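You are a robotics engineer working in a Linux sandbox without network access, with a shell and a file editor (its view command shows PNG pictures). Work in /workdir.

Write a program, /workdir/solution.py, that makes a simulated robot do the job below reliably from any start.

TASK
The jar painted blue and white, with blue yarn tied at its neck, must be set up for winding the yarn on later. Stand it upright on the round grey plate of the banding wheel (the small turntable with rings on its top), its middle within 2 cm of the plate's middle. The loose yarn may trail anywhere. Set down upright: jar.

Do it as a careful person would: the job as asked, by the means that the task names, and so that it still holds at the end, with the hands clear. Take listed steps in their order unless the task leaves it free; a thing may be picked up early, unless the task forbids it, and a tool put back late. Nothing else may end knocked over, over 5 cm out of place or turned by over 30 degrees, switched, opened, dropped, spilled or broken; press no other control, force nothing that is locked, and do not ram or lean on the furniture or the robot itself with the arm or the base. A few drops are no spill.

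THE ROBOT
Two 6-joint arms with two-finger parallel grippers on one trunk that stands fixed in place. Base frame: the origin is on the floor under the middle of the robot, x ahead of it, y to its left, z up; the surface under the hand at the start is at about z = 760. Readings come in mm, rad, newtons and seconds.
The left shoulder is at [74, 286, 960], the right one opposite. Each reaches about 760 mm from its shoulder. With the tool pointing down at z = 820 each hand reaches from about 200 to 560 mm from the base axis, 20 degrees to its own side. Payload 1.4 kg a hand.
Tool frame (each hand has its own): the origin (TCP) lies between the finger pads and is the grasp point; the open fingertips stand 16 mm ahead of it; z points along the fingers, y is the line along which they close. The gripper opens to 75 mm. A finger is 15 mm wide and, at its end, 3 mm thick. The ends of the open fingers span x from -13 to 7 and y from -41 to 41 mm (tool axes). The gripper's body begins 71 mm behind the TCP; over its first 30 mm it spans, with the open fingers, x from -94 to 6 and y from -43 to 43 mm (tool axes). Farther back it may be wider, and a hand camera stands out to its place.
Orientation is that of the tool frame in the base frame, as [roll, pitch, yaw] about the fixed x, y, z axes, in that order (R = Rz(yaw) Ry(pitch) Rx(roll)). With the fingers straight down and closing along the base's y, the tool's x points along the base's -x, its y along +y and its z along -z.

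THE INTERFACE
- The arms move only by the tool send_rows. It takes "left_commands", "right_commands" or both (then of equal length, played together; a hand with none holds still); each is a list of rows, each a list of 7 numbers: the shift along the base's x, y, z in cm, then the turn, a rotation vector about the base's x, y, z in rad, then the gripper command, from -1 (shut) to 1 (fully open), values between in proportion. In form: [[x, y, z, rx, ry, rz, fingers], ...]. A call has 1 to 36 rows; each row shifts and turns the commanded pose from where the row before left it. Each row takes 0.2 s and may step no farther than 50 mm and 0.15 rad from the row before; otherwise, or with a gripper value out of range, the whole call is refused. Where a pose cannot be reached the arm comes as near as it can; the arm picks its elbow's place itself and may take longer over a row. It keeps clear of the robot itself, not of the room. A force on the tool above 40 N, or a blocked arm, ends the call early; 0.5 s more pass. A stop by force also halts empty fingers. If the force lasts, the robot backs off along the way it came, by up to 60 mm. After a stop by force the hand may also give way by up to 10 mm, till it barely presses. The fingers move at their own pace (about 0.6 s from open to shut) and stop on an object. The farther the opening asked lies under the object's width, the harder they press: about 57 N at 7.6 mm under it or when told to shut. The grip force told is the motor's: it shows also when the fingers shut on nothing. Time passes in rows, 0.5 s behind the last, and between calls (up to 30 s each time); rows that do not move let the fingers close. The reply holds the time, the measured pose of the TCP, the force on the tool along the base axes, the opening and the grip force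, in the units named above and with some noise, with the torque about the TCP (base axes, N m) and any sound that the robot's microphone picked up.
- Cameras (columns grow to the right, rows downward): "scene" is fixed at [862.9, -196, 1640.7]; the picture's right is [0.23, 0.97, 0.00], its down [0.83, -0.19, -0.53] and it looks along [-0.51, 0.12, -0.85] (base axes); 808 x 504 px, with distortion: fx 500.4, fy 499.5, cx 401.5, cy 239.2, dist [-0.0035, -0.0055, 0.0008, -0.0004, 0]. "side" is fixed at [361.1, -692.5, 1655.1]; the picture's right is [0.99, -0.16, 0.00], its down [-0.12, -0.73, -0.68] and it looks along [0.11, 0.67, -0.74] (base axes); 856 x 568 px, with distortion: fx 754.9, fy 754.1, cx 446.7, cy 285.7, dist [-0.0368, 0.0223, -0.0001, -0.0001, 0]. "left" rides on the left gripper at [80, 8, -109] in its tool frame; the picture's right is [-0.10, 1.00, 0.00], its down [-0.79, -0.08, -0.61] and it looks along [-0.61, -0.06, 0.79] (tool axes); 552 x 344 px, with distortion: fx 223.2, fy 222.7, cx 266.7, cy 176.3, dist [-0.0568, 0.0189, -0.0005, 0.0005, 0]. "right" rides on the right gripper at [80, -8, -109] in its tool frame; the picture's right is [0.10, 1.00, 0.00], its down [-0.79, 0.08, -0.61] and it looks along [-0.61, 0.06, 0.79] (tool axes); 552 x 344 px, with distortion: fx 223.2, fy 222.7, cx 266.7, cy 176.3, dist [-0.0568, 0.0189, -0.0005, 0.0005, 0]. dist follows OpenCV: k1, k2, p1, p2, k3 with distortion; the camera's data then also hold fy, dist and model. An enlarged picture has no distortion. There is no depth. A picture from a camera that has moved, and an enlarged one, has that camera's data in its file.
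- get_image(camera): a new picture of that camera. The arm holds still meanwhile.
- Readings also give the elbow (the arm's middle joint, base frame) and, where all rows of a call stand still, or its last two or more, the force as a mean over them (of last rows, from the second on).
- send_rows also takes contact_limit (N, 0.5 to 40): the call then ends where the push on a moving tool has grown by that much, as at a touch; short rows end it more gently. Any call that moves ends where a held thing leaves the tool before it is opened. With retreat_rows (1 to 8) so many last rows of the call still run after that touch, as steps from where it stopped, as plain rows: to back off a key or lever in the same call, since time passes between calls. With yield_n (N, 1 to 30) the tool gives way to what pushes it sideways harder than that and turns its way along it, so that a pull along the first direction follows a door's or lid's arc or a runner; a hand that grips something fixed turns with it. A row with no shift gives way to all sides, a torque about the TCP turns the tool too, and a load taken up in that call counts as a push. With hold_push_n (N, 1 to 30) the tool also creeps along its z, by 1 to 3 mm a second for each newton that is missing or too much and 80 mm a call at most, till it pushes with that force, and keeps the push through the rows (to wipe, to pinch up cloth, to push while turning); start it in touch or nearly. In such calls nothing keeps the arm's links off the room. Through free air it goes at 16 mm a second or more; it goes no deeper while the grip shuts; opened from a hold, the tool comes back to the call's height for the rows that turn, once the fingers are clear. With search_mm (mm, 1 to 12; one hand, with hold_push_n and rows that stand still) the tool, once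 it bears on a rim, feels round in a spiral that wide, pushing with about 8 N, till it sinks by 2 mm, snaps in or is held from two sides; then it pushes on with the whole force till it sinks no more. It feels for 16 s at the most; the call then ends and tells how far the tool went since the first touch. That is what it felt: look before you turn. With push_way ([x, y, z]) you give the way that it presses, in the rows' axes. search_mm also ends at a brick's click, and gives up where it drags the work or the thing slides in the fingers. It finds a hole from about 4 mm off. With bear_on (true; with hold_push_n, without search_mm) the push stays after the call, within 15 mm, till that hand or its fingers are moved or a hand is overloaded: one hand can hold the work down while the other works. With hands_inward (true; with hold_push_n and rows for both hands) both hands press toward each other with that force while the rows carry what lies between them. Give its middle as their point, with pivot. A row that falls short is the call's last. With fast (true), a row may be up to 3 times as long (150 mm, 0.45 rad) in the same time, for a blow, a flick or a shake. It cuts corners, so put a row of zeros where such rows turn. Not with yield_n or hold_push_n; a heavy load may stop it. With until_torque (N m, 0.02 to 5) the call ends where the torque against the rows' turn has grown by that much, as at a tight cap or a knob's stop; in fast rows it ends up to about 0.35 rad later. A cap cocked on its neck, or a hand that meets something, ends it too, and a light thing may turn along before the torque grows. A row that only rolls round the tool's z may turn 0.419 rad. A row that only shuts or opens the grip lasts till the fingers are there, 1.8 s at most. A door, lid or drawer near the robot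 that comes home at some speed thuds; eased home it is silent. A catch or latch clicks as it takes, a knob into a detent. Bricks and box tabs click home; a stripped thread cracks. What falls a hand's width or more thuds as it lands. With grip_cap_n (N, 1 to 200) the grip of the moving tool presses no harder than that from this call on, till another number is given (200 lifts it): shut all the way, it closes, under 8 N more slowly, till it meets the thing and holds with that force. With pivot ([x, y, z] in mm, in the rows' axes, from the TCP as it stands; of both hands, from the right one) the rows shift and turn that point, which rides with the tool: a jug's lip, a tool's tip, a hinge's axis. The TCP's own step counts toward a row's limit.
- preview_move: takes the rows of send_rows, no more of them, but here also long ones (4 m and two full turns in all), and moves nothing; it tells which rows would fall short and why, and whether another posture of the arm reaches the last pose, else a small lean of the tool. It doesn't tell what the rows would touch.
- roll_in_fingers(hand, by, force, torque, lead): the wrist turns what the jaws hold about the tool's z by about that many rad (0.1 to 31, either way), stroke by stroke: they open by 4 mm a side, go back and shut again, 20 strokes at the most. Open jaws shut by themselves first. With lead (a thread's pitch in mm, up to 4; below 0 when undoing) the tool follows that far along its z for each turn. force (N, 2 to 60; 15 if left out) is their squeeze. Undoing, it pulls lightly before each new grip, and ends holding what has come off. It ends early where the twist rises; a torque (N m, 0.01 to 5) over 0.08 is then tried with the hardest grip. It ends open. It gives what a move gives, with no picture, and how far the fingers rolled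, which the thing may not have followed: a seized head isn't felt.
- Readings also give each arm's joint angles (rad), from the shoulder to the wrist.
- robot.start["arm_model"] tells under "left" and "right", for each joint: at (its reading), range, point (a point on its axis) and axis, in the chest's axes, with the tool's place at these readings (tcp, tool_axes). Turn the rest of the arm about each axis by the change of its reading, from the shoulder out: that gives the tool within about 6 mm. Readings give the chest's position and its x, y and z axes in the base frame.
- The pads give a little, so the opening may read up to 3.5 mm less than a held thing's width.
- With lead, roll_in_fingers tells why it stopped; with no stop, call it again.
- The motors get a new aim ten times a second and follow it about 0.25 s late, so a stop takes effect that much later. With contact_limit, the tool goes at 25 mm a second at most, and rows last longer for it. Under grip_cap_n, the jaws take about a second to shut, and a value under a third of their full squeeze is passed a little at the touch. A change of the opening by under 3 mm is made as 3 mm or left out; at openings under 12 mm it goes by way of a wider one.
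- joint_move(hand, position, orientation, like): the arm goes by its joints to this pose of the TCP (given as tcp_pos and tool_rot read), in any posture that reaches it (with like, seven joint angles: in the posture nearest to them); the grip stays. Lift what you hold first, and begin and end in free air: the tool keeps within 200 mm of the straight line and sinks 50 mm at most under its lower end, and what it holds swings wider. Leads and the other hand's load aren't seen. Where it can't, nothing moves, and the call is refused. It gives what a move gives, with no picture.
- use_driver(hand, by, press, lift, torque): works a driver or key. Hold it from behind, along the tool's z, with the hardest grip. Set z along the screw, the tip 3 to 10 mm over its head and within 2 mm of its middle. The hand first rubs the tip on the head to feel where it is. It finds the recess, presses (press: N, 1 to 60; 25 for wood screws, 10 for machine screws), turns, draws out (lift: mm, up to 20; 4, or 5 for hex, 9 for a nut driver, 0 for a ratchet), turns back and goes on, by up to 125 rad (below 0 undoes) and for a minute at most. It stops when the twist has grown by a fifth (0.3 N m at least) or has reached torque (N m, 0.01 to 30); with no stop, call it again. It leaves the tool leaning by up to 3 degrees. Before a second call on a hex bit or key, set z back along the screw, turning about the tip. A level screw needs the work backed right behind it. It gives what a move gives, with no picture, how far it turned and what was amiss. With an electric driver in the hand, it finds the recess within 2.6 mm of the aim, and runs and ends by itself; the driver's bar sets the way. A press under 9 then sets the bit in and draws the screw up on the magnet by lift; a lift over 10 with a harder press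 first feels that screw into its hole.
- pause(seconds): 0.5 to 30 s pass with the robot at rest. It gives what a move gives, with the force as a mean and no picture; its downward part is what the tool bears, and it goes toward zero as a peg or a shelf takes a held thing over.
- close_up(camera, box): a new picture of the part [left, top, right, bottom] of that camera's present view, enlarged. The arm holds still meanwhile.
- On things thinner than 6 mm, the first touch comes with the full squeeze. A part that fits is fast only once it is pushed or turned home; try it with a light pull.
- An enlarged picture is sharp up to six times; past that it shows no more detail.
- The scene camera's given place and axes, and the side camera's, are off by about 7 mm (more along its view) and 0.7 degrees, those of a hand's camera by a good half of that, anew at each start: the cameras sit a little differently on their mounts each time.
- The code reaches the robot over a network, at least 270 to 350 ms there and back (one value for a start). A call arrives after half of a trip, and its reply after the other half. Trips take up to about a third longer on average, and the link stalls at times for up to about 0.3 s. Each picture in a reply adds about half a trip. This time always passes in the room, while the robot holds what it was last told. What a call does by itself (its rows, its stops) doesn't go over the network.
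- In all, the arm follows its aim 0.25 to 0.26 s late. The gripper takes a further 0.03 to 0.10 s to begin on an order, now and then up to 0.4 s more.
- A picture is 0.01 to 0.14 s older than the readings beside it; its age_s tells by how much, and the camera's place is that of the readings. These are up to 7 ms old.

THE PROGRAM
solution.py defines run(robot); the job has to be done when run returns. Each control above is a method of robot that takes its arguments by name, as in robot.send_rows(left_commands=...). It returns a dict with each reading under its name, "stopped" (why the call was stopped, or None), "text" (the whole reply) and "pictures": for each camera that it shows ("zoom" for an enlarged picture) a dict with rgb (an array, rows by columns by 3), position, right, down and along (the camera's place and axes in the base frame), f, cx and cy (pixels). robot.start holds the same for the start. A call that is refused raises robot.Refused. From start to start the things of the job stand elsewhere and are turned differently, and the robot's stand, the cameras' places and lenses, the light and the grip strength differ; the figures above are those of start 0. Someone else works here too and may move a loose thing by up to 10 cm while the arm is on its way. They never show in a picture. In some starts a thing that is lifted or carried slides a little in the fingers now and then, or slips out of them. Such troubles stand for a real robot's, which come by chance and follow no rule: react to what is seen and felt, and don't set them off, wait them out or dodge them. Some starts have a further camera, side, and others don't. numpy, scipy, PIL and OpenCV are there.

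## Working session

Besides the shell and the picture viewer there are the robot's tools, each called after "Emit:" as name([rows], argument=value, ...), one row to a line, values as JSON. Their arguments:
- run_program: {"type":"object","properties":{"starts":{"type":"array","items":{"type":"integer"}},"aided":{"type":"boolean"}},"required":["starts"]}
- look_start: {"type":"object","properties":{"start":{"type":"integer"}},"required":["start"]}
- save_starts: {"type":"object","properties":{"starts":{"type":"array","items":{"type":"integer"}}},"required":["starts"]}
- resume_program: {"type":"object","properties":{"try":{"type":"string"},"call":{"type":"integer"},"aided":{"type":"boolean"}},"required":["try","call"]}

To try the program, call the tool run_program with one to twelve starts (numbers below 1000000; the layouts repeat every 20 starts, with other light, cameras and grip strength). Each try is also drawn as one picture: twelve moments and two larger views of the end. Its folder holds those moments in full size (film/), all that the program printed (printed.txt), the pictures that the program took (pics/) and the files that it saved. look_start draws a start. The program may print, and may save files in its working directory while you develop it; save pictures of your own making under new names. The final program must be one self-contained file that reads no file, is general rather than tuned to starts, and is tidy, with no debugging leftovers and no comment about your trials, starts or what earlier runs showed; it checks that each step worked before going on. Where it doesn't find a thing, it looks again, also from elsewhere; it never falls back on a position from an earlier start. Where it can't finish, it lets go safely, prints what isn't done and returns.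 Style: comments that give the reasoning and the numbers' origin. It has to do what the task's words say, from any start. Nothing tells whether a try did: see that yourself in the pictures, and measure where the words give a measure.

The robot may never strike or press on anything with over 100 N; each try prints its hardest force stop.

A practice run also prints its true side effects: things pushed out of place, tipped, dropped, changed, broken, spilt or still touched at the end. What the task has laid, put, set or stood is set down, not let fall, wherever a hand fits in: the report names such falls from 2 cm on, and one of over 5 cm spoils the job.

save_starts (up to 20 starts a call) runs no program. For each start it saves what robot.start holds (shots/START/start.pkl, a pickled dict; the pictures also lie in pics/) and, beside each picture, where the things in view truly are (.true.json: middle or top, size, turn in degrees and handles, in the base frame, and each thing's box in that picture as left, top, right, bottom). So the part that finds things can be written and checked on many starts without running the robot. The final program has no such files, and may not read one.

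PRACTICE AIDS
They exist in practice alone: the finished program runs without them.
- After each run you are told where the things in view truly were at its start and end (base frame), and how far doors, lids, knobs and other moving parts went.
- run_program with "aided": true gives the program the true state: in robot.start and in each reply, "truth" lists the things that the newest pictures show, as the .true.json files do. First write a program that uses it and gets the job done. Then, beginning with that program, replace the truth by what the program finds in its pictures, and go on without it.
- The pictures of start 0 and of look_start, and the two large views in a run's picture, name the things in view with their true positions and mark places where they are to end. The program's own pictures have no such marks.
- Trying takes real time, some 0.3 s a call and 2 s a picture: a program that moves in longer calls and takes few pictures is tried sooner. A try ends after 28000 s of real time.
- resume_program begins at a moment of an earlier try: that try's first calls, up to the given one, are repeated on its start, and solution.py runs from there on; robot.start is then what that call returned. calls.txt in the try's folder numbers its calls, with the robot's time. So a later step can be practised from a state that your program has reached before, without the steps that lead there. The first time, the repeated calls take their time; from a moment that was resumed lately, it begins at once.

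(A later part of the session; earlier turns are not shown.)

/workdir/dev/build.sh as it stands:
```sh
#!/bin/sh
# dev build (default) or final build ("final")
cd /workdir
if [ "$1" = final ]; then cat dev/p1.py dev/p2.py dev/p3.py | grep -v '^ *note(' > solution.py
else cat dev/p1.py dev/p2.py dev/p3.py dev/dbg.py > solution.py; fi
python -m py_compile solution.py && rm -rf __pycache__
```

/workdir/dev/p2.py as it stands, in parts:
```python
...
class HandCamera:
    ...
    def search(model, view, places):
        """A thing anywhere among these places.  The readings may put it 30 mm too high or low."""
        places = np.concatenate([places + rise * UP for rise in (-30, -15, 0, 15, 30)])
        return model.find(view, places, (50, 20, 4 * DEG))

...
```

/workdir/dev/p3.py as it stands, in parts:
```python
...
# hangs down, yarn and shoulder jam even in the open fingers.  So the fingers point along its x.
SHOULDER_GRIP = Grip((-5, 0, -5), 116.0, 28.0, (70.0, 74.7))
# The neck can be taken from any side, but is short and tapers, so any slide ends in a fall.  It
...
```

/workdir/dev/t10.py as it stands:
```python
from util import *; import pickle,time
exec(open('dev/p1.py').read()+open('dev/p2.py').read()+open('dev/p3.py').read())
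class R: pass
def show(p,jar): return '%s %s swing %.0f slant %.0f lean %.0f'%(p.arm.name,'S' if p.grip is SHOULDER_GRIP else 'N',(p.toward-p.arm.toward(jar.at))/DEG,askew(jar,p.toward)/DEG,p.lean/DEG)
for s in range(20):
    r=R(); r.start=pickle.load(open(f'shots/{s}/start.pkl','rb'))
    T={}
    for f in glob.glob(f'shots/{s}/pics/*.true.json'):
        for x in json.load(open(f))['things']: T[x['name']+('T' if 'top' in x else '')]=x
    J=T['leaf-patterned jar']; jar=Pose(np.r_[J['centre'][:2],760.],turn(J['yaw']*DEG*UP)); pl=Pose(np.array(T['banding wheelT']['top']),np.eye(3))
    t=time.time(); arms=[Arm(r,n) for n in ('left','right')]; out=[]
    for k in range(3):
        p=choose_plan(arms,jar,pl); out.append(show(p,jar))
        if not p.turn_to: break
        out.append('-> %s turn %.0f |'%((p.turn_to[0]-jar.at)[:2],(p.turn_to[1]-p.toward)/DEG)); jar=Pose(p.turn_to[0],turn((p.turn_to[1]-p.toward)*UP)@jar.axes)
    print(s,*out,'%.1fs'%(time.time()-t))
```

Emit:
run_program(starts=[9,18,1012,2533,40725,73114,150016,311902,524203,870615])

```text
start 9: the program ran to its end; ended at 131 s after 89 calls; force stops 0; side effects: none; picture: runs/023_start9/film.png
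truly, at the start (base frame, mm): leaf-patterned jar middle [622.0, -56.0, 827.0], turned -149.0 degrees; banding wheel top [445.0, 49.0, 820.0], turned -135.0 degrees; glue gun switch middle [255.0, -650.0, 854.0], slid to 0.0 (shut 0.0, open 13.0); pearl flower middle [252.0, -462.0, 762.0], turned -84.0 degrees; pearl flower middle [267.0, -476.0, 762.0], turned 1.0 degrees; pearl flower middle [265.0, -449.0, 762.0], turned -101.0 degrees; pearl flower middle [279.0, -463.0, 762.0], turned -16.0 degrees; pearl flower middle [240.0, -474.0, 762.0], turned -67.0 degrees; pearl flower middle [254.0, -489.0, 762.0], turned 18.0 degrees; pearl flower middle [278.0, -436.0, 762.0], turned -118.0 degrees; pearl flower middle [281.0, -490.0, 762.0], turned 86.0 degrees; pearl flower middle [292.0, -450.0, 762.0], turned -33.0 degrees; pearl flower middle [293.0, -477.0, 762.0], turned 69.0 degrees; backing card middle [279.0, -463.0, 760.0], turned -135.0 degrees; pearl flower middle [268.0, -503.0, 762.0], turned 103.0 degrees; pearl flower middle [306.0, -465.0, 762.0], turned 52.0 degrees
truly, at the end (base frame, mm): leaf-patterned jar middle [444.0, 51.0, 888.0], turned -136.0 degrees; banding wheel top [445.0, 49.0, 820.0], turned -135.0 degrees; glue gun switch middle [255.0, -650.0, 854.0], slid to 0.0 (shut 0.0, open 13.0); pearl flower middle [240.0, -474.0, 762.0], turned -67.0 degrees; pearl flower middle [252.0, -462.0, 762.0], turned -84.0 degrees; pearl flower middle [254.0, -489.0, 762.0], turned 18.0 degrees; pearl flower middle [267.0, -476.0, 762.0], turned 1.0 degrees; pearl flower middle [265.0, -449.0, 762.0], turned -101.0 degrees; pearl flower middle [279.0, -463.0, 762.0], turned -16.0 degrees; pearl flower middle [268.0, -503.0, 762.0], turned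 103.0 degrees; pearl flower middle [281.0, -490.0, 762.0], turned 86.0 degrees; pearl flower middle [278.0, -436.0, 762.0], turned -118.0 degrees; backing card middle [279.0, -463.0, 760.0], turned -135.0 degrees; pearl flower middle [293.0, -477.0, 762.0], turned 69.0 degrees; pearl flower middle [292.0, -450.0, 762.0], turned -33.0 degrees; pearl flower middle [306.0, -465.0, 762.0], turned 52.0 degrees
truly, parts that move: glue gun switch slides from 0 (shut) to 13 (open) mm: 0 at the start, 0 to 0 on the way, 0 at the end; banding wheel head turns from 0 (shut) to 360 (open) degrees: -0 at the start, -1 to 0.4 on the way, 0.4 at the end; white tea light button slides from 0 (shut) to 2 (open) mm: -0 at the start, -0 to -0 on the way, -0 at the end
Done: the jar stands 2 mm from the plate's middle.

start 18: the program ran to its end; ended at 148 s after 90 calls; force stops 0; side effects: none; picture: runs/023_start18/film.png
truly, at the start (base frame, mm): leaf-patterned jar middle [672.0, -75.0, 827.0], turned 179.0 degrees; banding wheel top [445.0, 49.0, 820.0], turned -135.0 degrees; glue gun switch middle [255.0, -650.0, 854.0], slid to 0.0 (shut 0.0, open 13.0); pearl flower middle [252.0, -462.0, 762.0], turned -84.0 degrees; pearl flower middle [265.0, -449.0, 762.0], turned -101.0 degrees; pearl flower middle [267.0, -476.0, 762.0], turned 1.0 degrees; pearl flower middle [279.0, -463.0, 762.0], turned -16.0 degrees; pearl flower middle [240.0, -474.0, 762.0], turned -67.0 degrees; pearl flower middle [254.0, -489.0, 762.0], turned 18.0 degrees; pearl flower middle [278.0, -436.0, 762.0], turned -118.0 degrees; pearl flower middle [292.0, -450.0, 762.0], turned -33.0 degrees; pearl flower middle [281.0, -490.0, 762.0], turned 86.0 degrees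; backing card middle [279.0, -463.0, 760.0], turned -135.0 degrees; pearl flower middle [293.0, -477.0, 762.0], turned 69.0 degrees; pearl flower middle [268.0, -503.0, 762.0], turned 103.0 degrees; pearl flower middle [306.0, -465.0, 762.0], turned 52.0 degrees
truly, at the end (base frame, mm): leaf-patterned jar middle [446.0, 54.0, 888.0], turned -141.0 degrees; banding wheel top [445.0, 49.0, 820.0], turned -134.0 degrees; glue gun switch middle [255.0, -650.0, 854.0], slid to 0.0 (shut 0.0, open 13.0); pearl flower middle [252.0, -462.0, 762.0], turned -84.0 degrees; pearl flower middle [240.0, -474.0, 762.0], turned -67.0 degrees; pearl flower middle [267.0, -476.0, 762.0], turned 1.0 degrees; pearl flower middle [254.0, -489.0, 762.0], turned 18.0 degrees; pearl flower middle [265.0, -449.0, 762.0], turned -101.0 degrees; pearl flower middle [279.0, -463.0, 762.0], turned -16.0 degrees; pearl flower middle [281.0, -490.0, 762.0], turned 86.0 degrees; pearl flower middle [268.0, -503.0, 762.0], turned 103.0 degrees; pearl flower middle [278.0, -436.0, 762.0], turned -118.0 degrees; backing card middle [279.0, -463.0, 760.0], turned -135.0 degrees; pearl flower middle [293.0, -477.0, 762.0], turned 69.0 degrees; pearl flower middle [292.0, -450.0, 762.0], turned -33.0 degrees; pearl flower middle [306.0, -465.0, 762.0], turned 52.0 degrees
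truly, parts that move: glue gun switch slides from 0 (shut) to 13 (open) mm: 0 at the start, 0 to 0 on the way, 0 at the end; banding wheel head turns from 0 (shut) to 360 (open) degrees: -0 at the start, -0 to 1.6 on the way, 0.7 at the end; pink tea light button slides from 0 (shut) to 2 (open) mm: -0 at the start, -0 to -0 on the way, -0 at the end
Done: the jar stands 5 mm from the plate's middle.

start 1012: the program ran to its end; ended at 135 s after 92 calls; force stops 0; side effects: none; picture: runs/023_start1012/film.png
truly, at the start (base frame, mm): leaf-patterned jar middle [541.0, -49.0, 827.0], turned -146.0 degrees; banding wheel top [445.0, 50.0, 820.0], turned -135.0 degrees; banding wheel head middle [445.0, 50.0, 814.0], turned to -0.0 degrees (shut 0.0, open 360.0); banding wheel middle [445.0, 50.0, 781.0], turned -135.0 degrees; length of yarn middle [523.0, -129.0, 772.0]; pearl flower middle [291.0, -424.0, 762.0], turned -135.0 degrees; pearl flower middle [278.0, -436.0, 762.0], turned -118.0 degrees; pearl flower middle [305.0, -438.0, 762.0], turned -50.0 degrees; pearl flower middle [265.0, -449.0, 762.0], turned -101.0 degrees; pearl flower middle [292.0, -450.0, 762.0], turned -33.0 degrees; pearl flower middle [319.0, -452.0, 762.0], turned 35.0 degrees
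truly, at the end (base frame, mm): leaf-patterned jar middle [443.0, 49.0, 888.0], turned -137.0 degrees; glue gun switch middle [255.0, -650.0, 854.0], slid to 0.0 (shut 0.0, open 13.0); pearl flower middle [253.0, -462.0, 762.0], turned -84.0 degrees; pearl flower middle [240.0, -474.0, 762.0], turned -67.0 degrees; pearl flower middle [267.0, -476.0, 762.0], turned 1.0 degrees; pearl flower middle [265.0, -449.0, 762.0], turned -101.0 degrees; pearl flower middle [254.0, -489.0, 762.0], turned 18.0 degrees; pearl flower middle [279.0, -463.0, 762.0], turned -16.0 degrees; pearl flower middle [278.0, -436.0, 762.0], turned -118.0 degrees; pearl flower middle [281.0, -490.0, 762.0], turned 86.0 degrees; pearl flower middle [268.0, -503.0, 762.0], turned 103.0 degrees; backing card middle [279.0, -463.0, 760.0], turned -135.0 degrees; pearl flower middle [292.0, -450.0, 762.0], turned -33.0 degrees; pearl flower middle [294.0, -477.0, 762.0], turned 69.0 degrees; pearl flower middle [306.0, -465.0, 762.0], turned 52.0 degrees; pearl flower middle [291.0, -424.0, 762.0], turned -135.0 degrees
truly, parts that move: banding wheel head turns from 0 (shut) to 360 (open) degrees: -0 at the start, -0 to 5.3 on the way, 5.3 at the end; glue gun switch slides from 0 (shut) to 13 (open) mm: 0 at the start, 0 to 0 on the way, 0 at the end
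Done: the jar stands 1 mm from the plate's middle.

start 2533: the program ran to its end; ended at 136 s after 88 calls; force stops 0; side effects: none; picture: runs/023_start2533/film.png
truly, at the start (base frame, mm): leaf-patterned jar middle [537.0, -55.0, 827.0], turned 58.0 degrees; banding wheel top [445.0, 49.0, 820.0], turned -135.0 degrees; banding wheel head middle [445.0, 49.0, 814.0], turned to -0.0 degrees (shut 0.0, open 360.0); banding wheel middle [445.0, 49.0, 781.0], turned -135.0 degrees; pearl flower middle [291.0, -424.0, 762.0], turned -135.0 degrees; length of yarn middle [569.0, -213.0, 767.0]; pearl flower middle [278.0, -436.0, 762.0], turned -118.0 degrees; pearl flower middle [305.0, -438.0, 762.0], turned -50.0 degrees; pearl flower middle [265.0, -449.0, 762.0], turned -101.0 degrees; pearl flower middle [292.0, -450.0, 762.0], turned -33.0 degrees
truly, at the end (base frame, mm): leaf-patterned jar middle [447.0, 52.0, 888.0], turned 41.0 degrees; banding wheel top [445.0, 49.0, 820.0], turned -134.0 degrees; glue gun switch middle [255.0, -650.0, 854.0], slid to 0.0 (shut 0.0, open 13.0); pearl flower middle [240.0, -474.0, 762.0], turned -67.0 degrees; pearl flower middle [254.0, -489.0, 762.0], turned 18.0 degrees; pearl flower middle [252.0, -462.0, 762.0], turned -84.0 degrees; pearl flower middle [267.0, -476.0, 762.0], turned 1.0 degrees; pearl flower middle [268.0, -503.0, 762.0], turned 103.0 degrees; pearl flower middle [265.0, -449.0, 762.0], turned -101.0 degrees; pearl flower middle [279.0, -463.0, 762.0], turned -16.0 degrees; pearl flower middle [281.0, -490.0, 762.0], turned 86.0 degrees; backing card middle [279.0, -463.0, 760.0], turned -135.0 degrees; pearl flower middle [278.0, -436.0, 762.0], turned -118.0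 degrees; pearl flower middle [292.0, -450.0, 762.0], turned -33.0 degrees; wooden heart middle [176.0, -480.0, 762.0], turned -135.0 degrees; pearl flower middle [291.0, -424.0, 762.0], turned -135.0 degrees
truly, parts that move: banding wheel head turns from 0 (shut) to 360 (open) degrees: -0 at the start, -1.7 to 0.6 on the way, 0.6 at the end; glue gun trigger turns from 0 (shut) to 22 (open) degrees: -0 at the start, -0 to -0 on the way, -0 at the end; glue gun switch slides from 0 (shut) to 13 (open) mm: 0 at the start, 0 to 0 on the way, 0 at the end
Done: the jar stands 2 mm from the plate's middle.

start 40725: the program ran to its end; ended at 137 s after 88 calls; force stops 0; side effects: none; picture: runs/023_start40725/film.png
truly, at the start (base frame, mm): leaf-patterned jar middle [539.0, -59.0, 827.0], turned 77.0 degrees; banding wheel top [445.0, 50.0, 820.0], turned -135.0 degrees; banding wheel head middle [445.0, 50.0, 814.0], turned to -0.0 degrees (shut 0.0, open 360.0); banding wheel middle [445.0, 50.0, 781.0], turned -135.0 degrees; pearl flower middle [291.0, -424.0, 762.0], turned -135.0 degrees; pearl flower middle [278.0, -436.0, 762.0], turned -118.0 degrees; pearl flower middle [305.0, -438.0, 762.0], turned -50.0 degrees; pearl flower middle [292.0, -450.0, 762.0], turned -33.0 degrees; pearl flower middle [265.0, -449.0, 762.0], turned -101.0 degrees; pearl flower middle [319.0, -452.0, 762.0], turned 35.0 degrees; pearl flower middle [279.0, -463.0, 762.0], turned -16.0 degrees; pearl flower middle [306.0, -465.0, 762.0], turned 52.0 degrees; pearl flower middle [253.0, -462.0, 762.0], turned -84.0 degrees; backing card middle [279.0, -463.0, 760.0], turned -135.0 degrees; length of yarn middle [621.0, -199.0, 767.0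]; pearl flower middle [294.0, -477.0, 762.0], turned 69.0 degrees
truly, at the end (base frame, mm): leaf-patterned jar middle [444.0, 49.0, 888.0], turned 52.0 degrees; banding wheel top [445.0, 50.0, 820.0], turned -141.0 degrees; glue gun switch middle [255.0, -650.0, 854.0], slid to 0.0 (shut 0.0, open 13.0); pearl flower middle [253.0, -462.0, 762.0], turned -84.0 degrees; pearl flower middle [240.0, -474.0, 762.0], turned -67.0 degrees; pearl flower middle [267.0, -476.0, 762.0], turned 1.0 degrees; pearl flower middle [254.0, -489.0, 762.0], turned 18.0 degrees; pearl flower middle [265.0, -449.0, 762.0], turned -101.0 degrees; pearl flower middle [279.0, -463.0, 762.0], turned -16.0 degrees; pearl flower middle [281.0, -490.0, 762.0], turned 86.0 degrees; pearl flower middle [268.0, -503.0, 762.0], turned 103.0 degrees; backing card middle [279.0, -463.0, 760.0], turned -135.0 degrees; pearl flower middle [278.0, -436.0, 762.0], turned -118.0 degrees; pearl flower middle [294.0, -477.0, 762.0], turned 69.0 degrees; pearl flower middle [292.0, -450.0, 762.0], turned -33.0 degrees; pearl flower middle [306.0, -465.0, 762.0], turned 52.0 degrees
truly, parts that move: banding wheel head turns from 0 (shut) to 360 (open) degrees: -0 at the start, -6.6 to -0 on the way, -6.5 at the end; glue gun switch slides from 0 (shut) to 13 (open) mm: 0 at the start, 0 to 0 on the way, 0 at the end
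Done: the jar stands 2 mm from the plate's middle.

start 73114: the program ran to its end; ended at 131 s after 89 calls; force stops 0; side effects: none; picture: runs/023_start73114/film.png
truly, at the start (base frame, mm): leaf-patterned jar middle [552.0, -58.0, 827.0], turned 162.0 degrees; banding wheel top [410.0, 14.0, 820.0], turned -135.0 degrees; banding wheel head middle [410.0, 14.0, 814.0], turned to -0.0 degrees (shut 0.0, open 360.0); banding wheel middle [410.0, 14.0, 781.0], turned -135.0 degrees; pearl flower middle [255.0, -459.0, 762.0], turned -135.0 degrees; pearl flower middle [243.0, -472.0, 762.0], turned -118.0 degrees; pearl flower middle [269.0, -473.0, 762.0], turned -50.0 degrees
truly, at the end (base frame, mm): leaf-patterned jar middle [411.0, 14.0, 888.0], turned 140.0 degrees; pearl flower middle [243.0, -472.0, 762.0], turned -118.0 degrees; pearl flower middle [255.0, -459.0, 762.0], turned -135.0 degrees; pearl flower middle [257.0, -486.0, 762.0], turned -33.0 degrees; pearl flower middle [269.0, -473.0, 762.0], turned -50.0 degrees; pearl flower middle [230.0, -484.0, 762.0], turned -101.0 degrees; pearl flower middle [244.0, -499.0, 762.0], turned -16.0 degrees; pearl flower middle [271.0, -500.0, 762.0], turned 52.0 degrees; pearl flower middle [284.0, -487.0, 762.0], turned 35.0 degrees; pearl flower middle [217.0, -497.0, 762.0], turned -84.0 degrees; backing card middle [244.0, -499.0, 760.0], turned -135.0 degrees; pearl flower middle [258.0, -513.0, 762.0], turned 69.0 degrees; pearl flower middle [231.0, -511.0, 762.0], turned 1.0 degrees; pearl flower middle [245.0, -525.0, 762.0], turned 86.0 degrees; pearl flower middle [204.0, -510.0, 762.0], turned -67.0 degrees; pearl flower middle [218.0, -524.0, 762.0],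 turned 18.0 degrees
truly, parts that move: banding wheel head turns from 0 (shut) to 360 (open) degrees: -0 at the start, -3.4 to 1.5 on the way, 1.5 at the end; glue gun switch slides from 0 (shut) to 13 (open) mm: 0 at the start, 0 to 0 on the way, 0 at the end
Done: the jar stands 2 mm from the plate's middle.

start 150016: the program ran to its end; ended at 239 s after 97 calls; force stops 0; side effects: jar tipped; jar was dropped, not set down; leaf-patterned jar was let fall 11 cm into its place; picture: runs/023_start150016/film.png
truly, at the start (base frame, mm): leaf-patterned jar middle [583.0, -38.0, 829.0], turned -84.0 degrees; banding wheel top [445.0, 49.0, 820.0], turned -135.0 degrees; banding wheel head middle [445.0, 49.0, 814.0], turned to -0.0 degrees (shut 0.0, open 360.0); banding wheel middle [445.0, 49.0, 781.0], turned -135.0 degrees; length of yarn middle [530.0, -132.0, 768.0]; pearl flower middle [291.0, -424.0, 762.0], turned -135.0 degrees; pearl flower middle [278.0, -436.0, 762.0], turned -118.0 degrees; pearl flower middle [305.0, -438.0, 762.0], turned -50.0 degrees; pearl flower middle [265.0, -449.0, 762.0], turned -101.0 degrees; pearl flower middle [292.0, -450.0, 762.0], turned -33.0 degrees; pearl flower middle [319.0, -452.0, 762.0], turned 35.0 degrees
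truly, at the end (base frame, mm): leaf-patterned jar middle [667.0, 57.0, 803.0], turned -46.0 degrees; banding wheel top [445.0, 49.0, 820.0], turned -135.0 degrees; glue gun switch middle [255.0, -650.0, 854.0], slid to 0.0 (shut 0.0, open 13.0); pearl flower middle [240.0, -474.0, 762.0], turned -67.0 degrees; pearl flower middle [252.0, -462.0, 762.0], turned -84.0 degrees; pearl flower middle [254.0, -489.0, 762.0], turned 18.0 degrees; pearl flower middle [267.0, -476.0, 762.0], turned 1.0 degrees; pearl flower middle [265.0, -449.0, 762.0], turned -101.0 degrees; pearl flower middle [268.0, -503.0, 762.0], turned 103.0 degrees; pearl flower middle [278.0, -436.0, 762.0], turned -118.0 degrees; backing card middle [279.0, -463.0, 760.0], turned -135.0 degrees; wooden heart middle [176.0, -480.0, 762.0], turned -135.0 degrees; glue gun middle [253.0, -645.0, 808.0], turned 120.0 degrees; wooden star middle [144.0, -521.0, 762.0], turned -110.0 degrees; glitter foam strip middle [319.0, -559.0, 761.0], turned -132.0 degrees; hot-melt rod in the glue gun middle [284.0, -699.0, 856.0], slid to 0.0 (shut 0.0, open 46.0)
truly, parts that move: banding wheel head turns from 0 (shut) to 360 (open) degrees: -0 at the start, -0 to -0 on the way, -0 at the end; glue gun switch slides from 0 (shut) to 13 (open) mm: 0 at the start, 0 to 0 on the way, 0 at the end; leaf punch lever turns from 0 (shut) to 14 (open) degrees: -0 at the start, -0 to -0 on the way, -0 at the end; yellow tea light button slides from 0 (shut) to 2 (open) mm: -0 at the start, -0 to -0 on the way, -0 at the end; hot-melt rod in the glue gun slides from 0 (shut) to 46 (open) mm: 0 at the start, 0 to 0 on the way, 0 at the end
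Setback: the left arm stopped: stopped in row 11 (left hand): the held thing left the tool; the commanded pose is now the measured one.
Not done: the jar is not set up on the plate's middle, since no camera shows the jar standing upright.

start 311902: the program ran to its end; ended at 138 s after 90 calls; force stops 0; side effects: none; picture: runs/023_start311902/film.png
truly, at the start (base frame, mm): leaf-patterned jar middle [764.0, 189.0, 827.0], turned 7.0 degrees; banding wheel top [587.0, -120.0, 820.0], turned -45.0 degrees; square glass jar middle [332.0, 467.0, 822.0], turned -45.0 degrees; paint brush middle [287.0, 564.0, 765.0], turned 43.0 degrees; paint brush middle [263.0, 597.0, 765.0], turned 45.0 degrees; paint brush middle [237.0, 631.0, 765.0], turned 47.0 degrees; rinsing glass middle [449.0, 583.0, 815.0], turned -45.0 degrees; wooden plaque middle [385.0, 725.0, 766.0], turned -41.0 degrees; banding wheel head middle [587.0, -120.0, 814.0], turned to -0.0 degrees (shut 0.0, open 360.0); square glass jar middle [594.0, 559.0, 822.0], turned -45.0 degrees; banding wheel middle [587.0, -120.0, 781.0], turned -45.0 degrees; old label middle [620.0, 533.0, 809.0], turned 45.0 degrees; brush pot middle [447.0, 800.0, 807.0], turned -45.0 degrees
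truly, at the end (base frame, mm): leaf-patterned jar middle [587.0, -123.0, 888.0], turned -37.0 degrees; banding wheel top [587.0, -120.0, 820.0], turned -42.0 degrees; square glass jar middle [332.0, 467.0, 822.0], turned -45.0 degrees; paint brush middle [287.0, 564.0, 765.0], turned 43.0 degrees; paint brush middle [263.0, 597.0, 765.0], turned 45.0 degrees; paint brush middle [237.0, 631.0, 765.0], turned 47.0 degrees; rinsing glass middle [449.0, 583.0, 815.0], turned -45.0 degrees; wooden plaque middle [385.0, 725.0, 766.0], turned -41.0 degrees; square glass jar middle [594.0, 559.0, 822.0], turned -45.0 degrees; old label middle [620.0, 533.0, 809.0], turned 45.0 degrees; brush pot middle [447.0, 800.0, 807.0], turned -45.0 degrees
truly, parts that move: banding wheel head turns from 0 (shut) to 360 (open) degrees: -0 at the start, -0 to 4.7 on the way, 3.3 at the end; white tea light button slides from 0 (shut) to 2 (open) mm: -0 at the start, -0 to -0 on the way, -0 at the end
Done: the jar stands 3 mm from the plate's middle.

start 524203: the program ran to its end; ended at 236 s after 144 calls; force stops 0; side effects: none; picture: runs/023_start524203/film.png
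truly, at the start (base frame, mm): leaf-patterned jar middle [693.0, 160.0, 827.0], turned -78.0 degrees; banding wheel top [516.0, -120.0, 820.0], turned -45.0 degrees; banding wheel head middle [516.0, -120.0, 814.0], turned to -0.0 degrees (shut 0.0, open 360.0); banding wheel middle [516.0, -120.0, 781.0], turned -45.0 degrees; square glass jar middle [262.0, 467.0, 822.0], turned -45.0 degrees; length of yarn middle [560.0, 252.0, 767.0]
truly, at the end (base frame, mm): leaf-patterned jar middle [517.0, -124.0, 888.0], turned -39.0 degrees; banding wheel top [516.0, -120.0, 820.0], turned -45.0 degrees; square glass jar middle [262.0, 467.0, 822.0], turned -45.0 degrees; paint brush middle [216.0, 564.0, 765.0], turned 43.0 degrees; rinsing glass middle [378.0, 583.0, 815.0], turned -45.0 degrees; paint brush middle [192.0, 597.0, 765.0], turned 45.0 degrees; paint brush middle [166.0, 631.0, 765.0], turned 47.0 degrees; square glass jar middle [523.0, 559.0, 822.0], turned -45.0 degrees; wooden plaque middle [315.0, 725.0, 766.0], turned -41.0 degrees; old label middle [549.0, 533.0, 809.0], turned 45.0 degrees; blue paint pot lid middle [608.0, 460.0, 818.0], turned -35.0 degrees; brush pot middle [376.0, 800.0, 807.0], turned -45.0 degrees; blue paint pot middle [608.0, 460.0, 790.0], turned -35.0 degrees
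truly, parts that move: banding wheel head turns from 0 (shut) to 360 (open) degrees: -0 at the start, -0.6 to -0 on the way, -0.2 at the end; white tea light button slides from 0 (shut) to 2 (open) mm: -0 at the start, -0 to -0 on the way, -0 at the end; pink tea light button slides from 0 (shut) to 2 (open) mm: -0 at the start, -0 to -0 on the way, -0 at the end; yellow tea light button slides from 0 (shut) to 2 (open) mm: -0 at the start, -0 to -0 on the way, -0 at the end
Done: the jar stands 3 mm from the plate's middle.

start 870615: the program ran to its end; ended at 137 s after 89 calls; force stops 0; side effects: none; picture: runs/023_start870615/film.png
truly, at the start (base frame, mm): leaf-patterned jar middle [544.0, -35.0, 827.0], turned 152.0 degrees; banding wheel top [410.0, 14.0, 820.0], turned -135.0 degrees; banding wheel head middle [410.0, 14.0, 814.0], turned to -0.0 degrees (shut 0.0, open 360.0); banding wheel middle [410.0, 14.0, 781.0], turned -135.0 degrees; pearl flower middle [255.0, -459.0, 762.0], turned -135.0 degrees
truly, at the end (base frame, mm): leaf-patterned jar middle [412.0, 14.0, 888.0], turned 140.0 degrees; pearl flower middle [243.0, -472.0, 762.0], turned -118.0 degrees; pearl flower middle [255.0, -459.0, 762.0], turned -135.0 degrees; pearl flower middle [257.0, -486.0, 762.0], turned -33.0 degrees; pearl flower middle [269.0, -473.0, 762.0], turned -50.0 degrees; pearl flower middle [230.0, -484.0, 762.0], turned -101.0 degrees; pearl flower middle [244.0, -499.0, 762.0], turned -16.0 degrees; pearl flower middle [284.0, -487.0, 762.0], turned 35.0 degrees; pearl flower middle [217.0, -497.0, 762.0], turned -84.0 degrees; backing card middle [244.0, -499.0, 760.0], turned -135.0 degrees; pearl flower middle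 [231.0, -511.0, 762.0], turned 1.0 degrees; pearl flower middle [245.0, -525.0, 762.0], turned 86.0 degrees; pearl flower middle [204.0, -510.0, 762.0], turned -67.0 degrees; pearl flower middle [218.0, -524.0, 762.0], turned 18.0 degrees; pearl flower middle [233.0, -538.0, 762.0], turned 103.0 degrees; glue gun switch middle [220.0, -685.0, 854.0], slid to 0.0 (shut 0.0, open 13.0)
truly, parts that move: banding wheel head turns from 0 (shut) to 360 (open) degrees: -0 at the start, -4.8 to 0.5 on the way, 0.5 at the end; glue gun switch slides from 0 (shut) to 13 (open) mm: 0 at the start, 0 to 0 on the way, 0 at the end
Done: the jar stands 2 mm from the plate's middle.
```

```bash
cd /workdir; grep -v ' plate \| sided \| approach \| sink ' runs/023_start150016/trace.txt | cut -c1-200 | sed -n '1,60p'; for d in runs/023_*; do echo -n "$(ls $d/pics/000_*png | wc -l) "; done
```

```text
  0.0 survey <[596.5 -44.5 766.4] t[-2.1  1.8] s0.69> <[455.5  45.4 820.3] t[-0.5  0.3] s0.96> <[580.1 -33.6 756. ] t[-0.9  0.8] s0.82> <[441.7  53.9 815.9] t[ 0.  -0.2] s0.86> 
 18.8 track <[578.5 -40.4 751.1] t[1.6 2.6] s0.83> [-1.2  1.1  1.4] 
 18.8 far <[578.5 -40.4 751.1] t[1.6 2.6] s0.83> [-1.   4.1  4.5] 0.8 
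 18.8 plan left 116.0 55.0 -38.1 None 
 26.7 track <[579.9 -39.2 758.9] t[1.3 2.8] s0.63> [0.9 1.7 7.8] 
 30.4 track <[578.6 -41.6 758.4] t[1.3 2.3] s0.64> [-1.5 -3.4 -0.4] 
 33.5 track <[578.5 -40.7 757.8] t[1.4 2.7] s0.72> [ 0.1  1.7 -0.7] 
 36.1 track <[580.  -40.8 757.8] t[1.2 2.6] s0.66> [ 1.1 -0.3  0.1] 
 45.0 track <[580.2 -39.3 757.7] t[1.7 2.6] s0.48> [ 0.7  1.7 -0. ] 
 45.0 look [ 1.5 -1.   1.9] 73.4 
 45.0 way scene <[596.8 -43.7 761.4] t[-2.1  1.8] s0.58> [-141.2   89.1   58.9] 
 45.0 way side <[577.8 -18.9 755.7] t[-2.8  0.2] s0.06> [-136.1   72.8   60.2] 
 52.2 carry [ -5.7   3.6 -10.7] 1.1 73.4 
 53.9 carry [ -6.7   4.8 -10.9] 2.3 73.4 
 55.5 carry [ -4.1   3.2 -10.1] 4.2 73.4 
 57.2 carry [-1.3  1.1 -9.6] 6.6 73.4 
 58.9 carry [-1.4 -1.4 -3.6] 15.0 73.4 
 58.9 track <[584.7 -45.1 773.1] t[1.9 2.8] s0.53> [ 0.6 -1.3  0.3] 
 58.9 look [ 0.1 -1.2  1.6] 73.4 
 61.3 carry [ 1.7 -0.6  0.1] 28.1 73.4 
 66.5 carry [-2.3  7.8  2. ] 30.0 73.4 
 66.5 way scene <[586.  -34.5 791.6] t[-3.4 -1.6] s0.41> [-130.5   79.9   28.7] 
 66.5 way side <[566.5 -27.8 786.4] t[6.9 2.9] s0.27> [-124.8   81.6   29.5] 
 66.5 track <[575.5 -32.5 787.8] t[-0.3 -0.7] s0.60> [ 1.1 -0.5 -0. ] 
 66.5 look [-1.2 -1.3  1.6] 73.4 
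Setback: the left arm stopped: stopped in row 11 (left hand): the held thing left the tool; the commanded pose is now the measured one.
 82.6 carry [ 0.6 -1.7  5.2] 131.2 74.9 
 84.7 carry [-0.2 -0.2  0.4] 143.5 74.9 
 86.6 carry [-0.8  0.2 -0.2] 155.3 74.9 
 86.6 track <[584.8 -37.6 929.6] t[3.5 0.9] s0.17> [-3.5  8.6 16.4] 
 86.6 look None 74.9 
 95.5 survey <[499.3  20.1 820.9] t[-1.  -0.2] s0.10> <[455.5  45.2 820.9] t[-0.6  0.4] s0.98> <[393.9  44.7 815.6] t[3.4 2.7] s0.12> <[441.8  53.8 815.6] t[-0.  -0.2] s0.89> 
 95.5 survey <[495.5   7.4 821. ] t[0.6 0.2] s0.12> <[455.5  45.2 820.9] t[-0.6  0.4] s0.98> <[396.4  40.4 815.5] t[3.3 4.3] s0.12> <[441.8  53.8 815.6] t[-0.  -0.2] s0.89> 
129.1 survey <[578.2  -9.6 752.7] t[-0.3 -0.1] s0.09> <[436.6  47.7 811.1] t[0.9 0.2] s0.38> 
150.0 survey <[572.8  88.9 819.8] t[-2.3 -3.2] s0.17> <[442.2  42.7 817.9] t[1.8 1.7] s0.61> 
173.4 survey <[632.1  26.8 769.2] t[-2.7  2. ] s0.23> <[442.   46.  814.3] t[0.8 0.7] s0.65> 
194.3 survey <[643.5  45.2 746.3] t[ 4.2 -1.9] s0.31> <[ 938.8 -384.9  829.8] t[-1.1  0.8] s0.17> 
215.1 survey <[664.4  72.4 750.8] t[-1.   3.5] s0.15> <[984.5 -24.3 837. ] t[-0.6  0.4] s0.07> 
239.2 survey <[645.4  42.  750.2] t[1.  1.1] s0.32> <[460.5  39.9 820.2] t[ 1.3 -1.5] s0.22> 
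Not done: the jar is not set up on the plate's middle, since no camera shows the jar standing upright.
4 4 4 4 4 4 4 4 4 4 
```

View /workdir/runs/023_start150016/film.png

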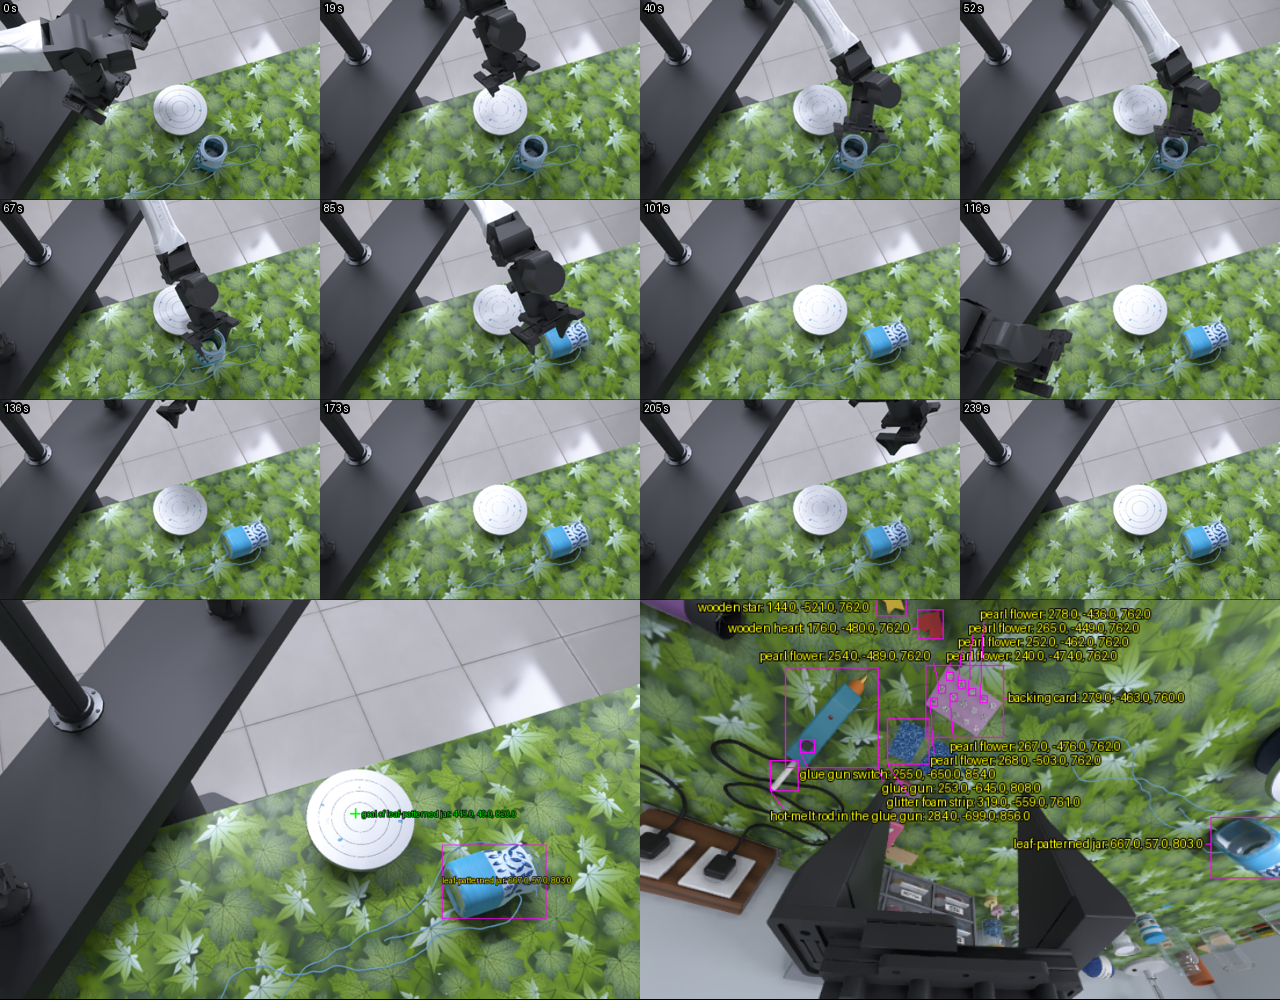

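```bash
cd /workdir; python - <<'EOF'
import glob,re
for f in sorted(glob.glob('runs/02[0-3]_*/trace.txt')):
    out=[];cur=None
    for l in open(f):
        if ' plan ' in l:
            w=l.split(); cur=['%s%s/%s'%(w[2][0],'S' if w[3]=='116.0' else 'N',w[4][:2])]; out.append(cur)
        elif ' look ' in l and cur is not None and 'None' not in l:
            m=re.search(r'\[([^\]\[]*)\] (\d\d\.\d)',l.split('>')[-1]); e=[float(x) for x in m[1].split()]
            if float(m[2])<74.4: cur.append('%.0f(%.1f)'%(e[2],float(m[2])) if len(cur)==1 else '%.0f'%e[2])
        elif 'etback' in l.lower() and cur is not None: cur.append('DROP' if 'left the tool' in l else 'SLID' if 'slid' in l else 'x')
    print(f[5:-10],' | '.join(' '.join(c) for c in out))
EOF
```

```text
020_start0 rN/70 1(63.6) 1 | rS/55 -0(72.0) -0 -0 -0 1
020_start1 rN/85 2(63.4) 2 DROP | rS/75 0(72.5) 0 DROP | rS/75 -4(72.5) -4 DROP | rS/75 -2(72.5) -2 -3 -2 -3
020_start16 lS/60 x | lS/60 -1(73.2) -2 -4 -4 -4
020_start17 rS/55 -1(72.4) -1 -1 -2 -1
020_start2 lS/80 -2(72.0) -1 -2 -1 -2
020_start4 rN/70 x | rN/70 -2(65.5) -4 | rS/55 -1(72.2) -1 -1 -1 -0
020_start5 rS/55 -1(72.2) -1 -2 -2 -2
020_start6 rS/70 -2(72.1) -1 DROP | rN/65 2(63.3) 2 DROP | rS/60 3(72.4) 2 2 4 4
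021_start20 rN/70 -1(65.7) -1 | rS/55 -0(71.8) -0 -0 0 3
021_start21 rN/85 2(63.5) 2 | rS/75 0(71.8) 1 1 2 2
021_start22 lS/80 0(72.0) 1 -0 -0 -0
021_start23 lN/65 -0(65.6) -1 | lS/60 0(71.7) 1 0 0 0
021_start24 rN/70 2(63.6) 2 | rS/55 -1(72.2) -1 -0 -1 -1
021_start25 rS/55 x | rS/55 x | rS/55 x | rS/55 -1(71.8) -1 -1 -1 -1
021_start26 rS/65 -4(72.6) -3 -4 -4 -4
021_start27 rS/85 -3(72.5) -3 -4 -4 -2
021_start28 rS/55 1(72.3) 1 1 2 1
021_start29 rS/55 -1(72.2) -0 -0 -1 -3
021_start30 rN/70 2(63.8) 2 | rS/55 1(72.4) 1 1 1 1
021_start31 rS/60 0(72.0) 0 1 1 1
022_start32 rS/55 2(72.2) 2 2 2 2 2
022_start33 rS/55 3(72.1) 3 2 2 2
022_start34 lS/55 -1(71.7) 15 SLID | lS/55 -2(71.7) -2 -2 -4 -3
022_start35 lS/55 -1(71.9) -1 -1 -1 -2
022_start36 lS/55 1(72.9) 1 1 1 1
022_start37 rS/55 -4(72.0) -4 -3 -3 -2
022_start38 rS/65 -1(72.2) -1 -1 -1 -0
022_start39 rS/55 -2(71.4) -2 -2 -2 -2
022_start41 rN/85 2(62.7) 2 | rS/75 -3(72.2) -3 -3 -3 -3
022_start45 rS/55 -0(72.0) 16 SLID | rS/55 -1(72.0) -1 -1 -1 -1
023_start1012 rS/55 2(72.2) 2 2 2 2 2
023_start150016 lS/55 2(73.4) 2 2 DROP
023_start18 rS/65 -1(72.0) -2 -3 -2 -2
023_start2533 rS/55 1(72.0) 1 1 1 1
023_start311902 lS/80 2(71.8) 2 1 1 1
023_start40725 rS/55 -2(71.8) -2 -3 -3 -2
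023_start524203 lN/65 2(63.9) 2 | lS/60 -13(71.6) -14 -13 -13 -13
023_start73114 lS/55 2(72.2) 2 2 2 2
023_start870615 lS/55 1(72.0) 1 1 1 1
023_start9 rS/55 2(72.3) 2 2 2 2
```

```bash
cd /workdir; sed -i 's/SHOULDER_GRIP = Grip((-5, 0, -5), 116.0, 28.0/SHOULDER_GRIP = Grip((-5, 0, -5), 105.0, 39.0/' dev/p3.py; sed -i '1a def note(*a): pass' dev/t10.py; python dev/t10.py; dev/build.sh
```

```text
0 right N swing -30 slant -46 lean 70 -> [-49.6  -6.1] turn 70 | right S swing -6 slant 0 lean 55 0.8s
1 right S swing 26 slant 12 lean 85 0.8s
2 left S swing 10 slant 6 lean 75 0.6s
3 left N swing -30 slant -36 lean 65 -> [-48.8  10.7] turn 66 | left S swing 0 slant 0 lean 55 0.1s
4 right N swing 0 slant 70 lean 70 -> [-93.5 -35.5] turn -40 | right S swing 30 slant 0 lean 55 0.7s
5 right S swing 44 slant 6 lean 55 0.0s
6 right S swing -5 slant -6 lean 65 0.2s
7 right S swing 35 slant 12 lean 80 0.5s
8 right S swing -5 slant 0 lean 55 0.0s
9 right S swing 8 slant 0 lean 55 0.0s
10 right N swing 30 slant 45 lean 75 -> [-95.9 -28.4] turn -70 | right S swing 5 slant 0 lean 55 0.4s
11 right S swing 20 slant 0 lean 60 0.0s
12 right S swing 6 slant 0 lean 55 0.0s
13 right S swing 31 slant 0 lean 55 0.0s
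14 left S swing 18 slant 0 lean 55 0.0s
15 left S swing 7 slant 0 lean 55 0.0s
16 left S swing -39 slant -12 lean 55 0.0s
17 right S swing -43 slant -6 lean 55 0.1s
18 right S swing -21 slant 0 lean 60 0.1s
19 right S swing -26 slant 0 lean 55 0.1s
```

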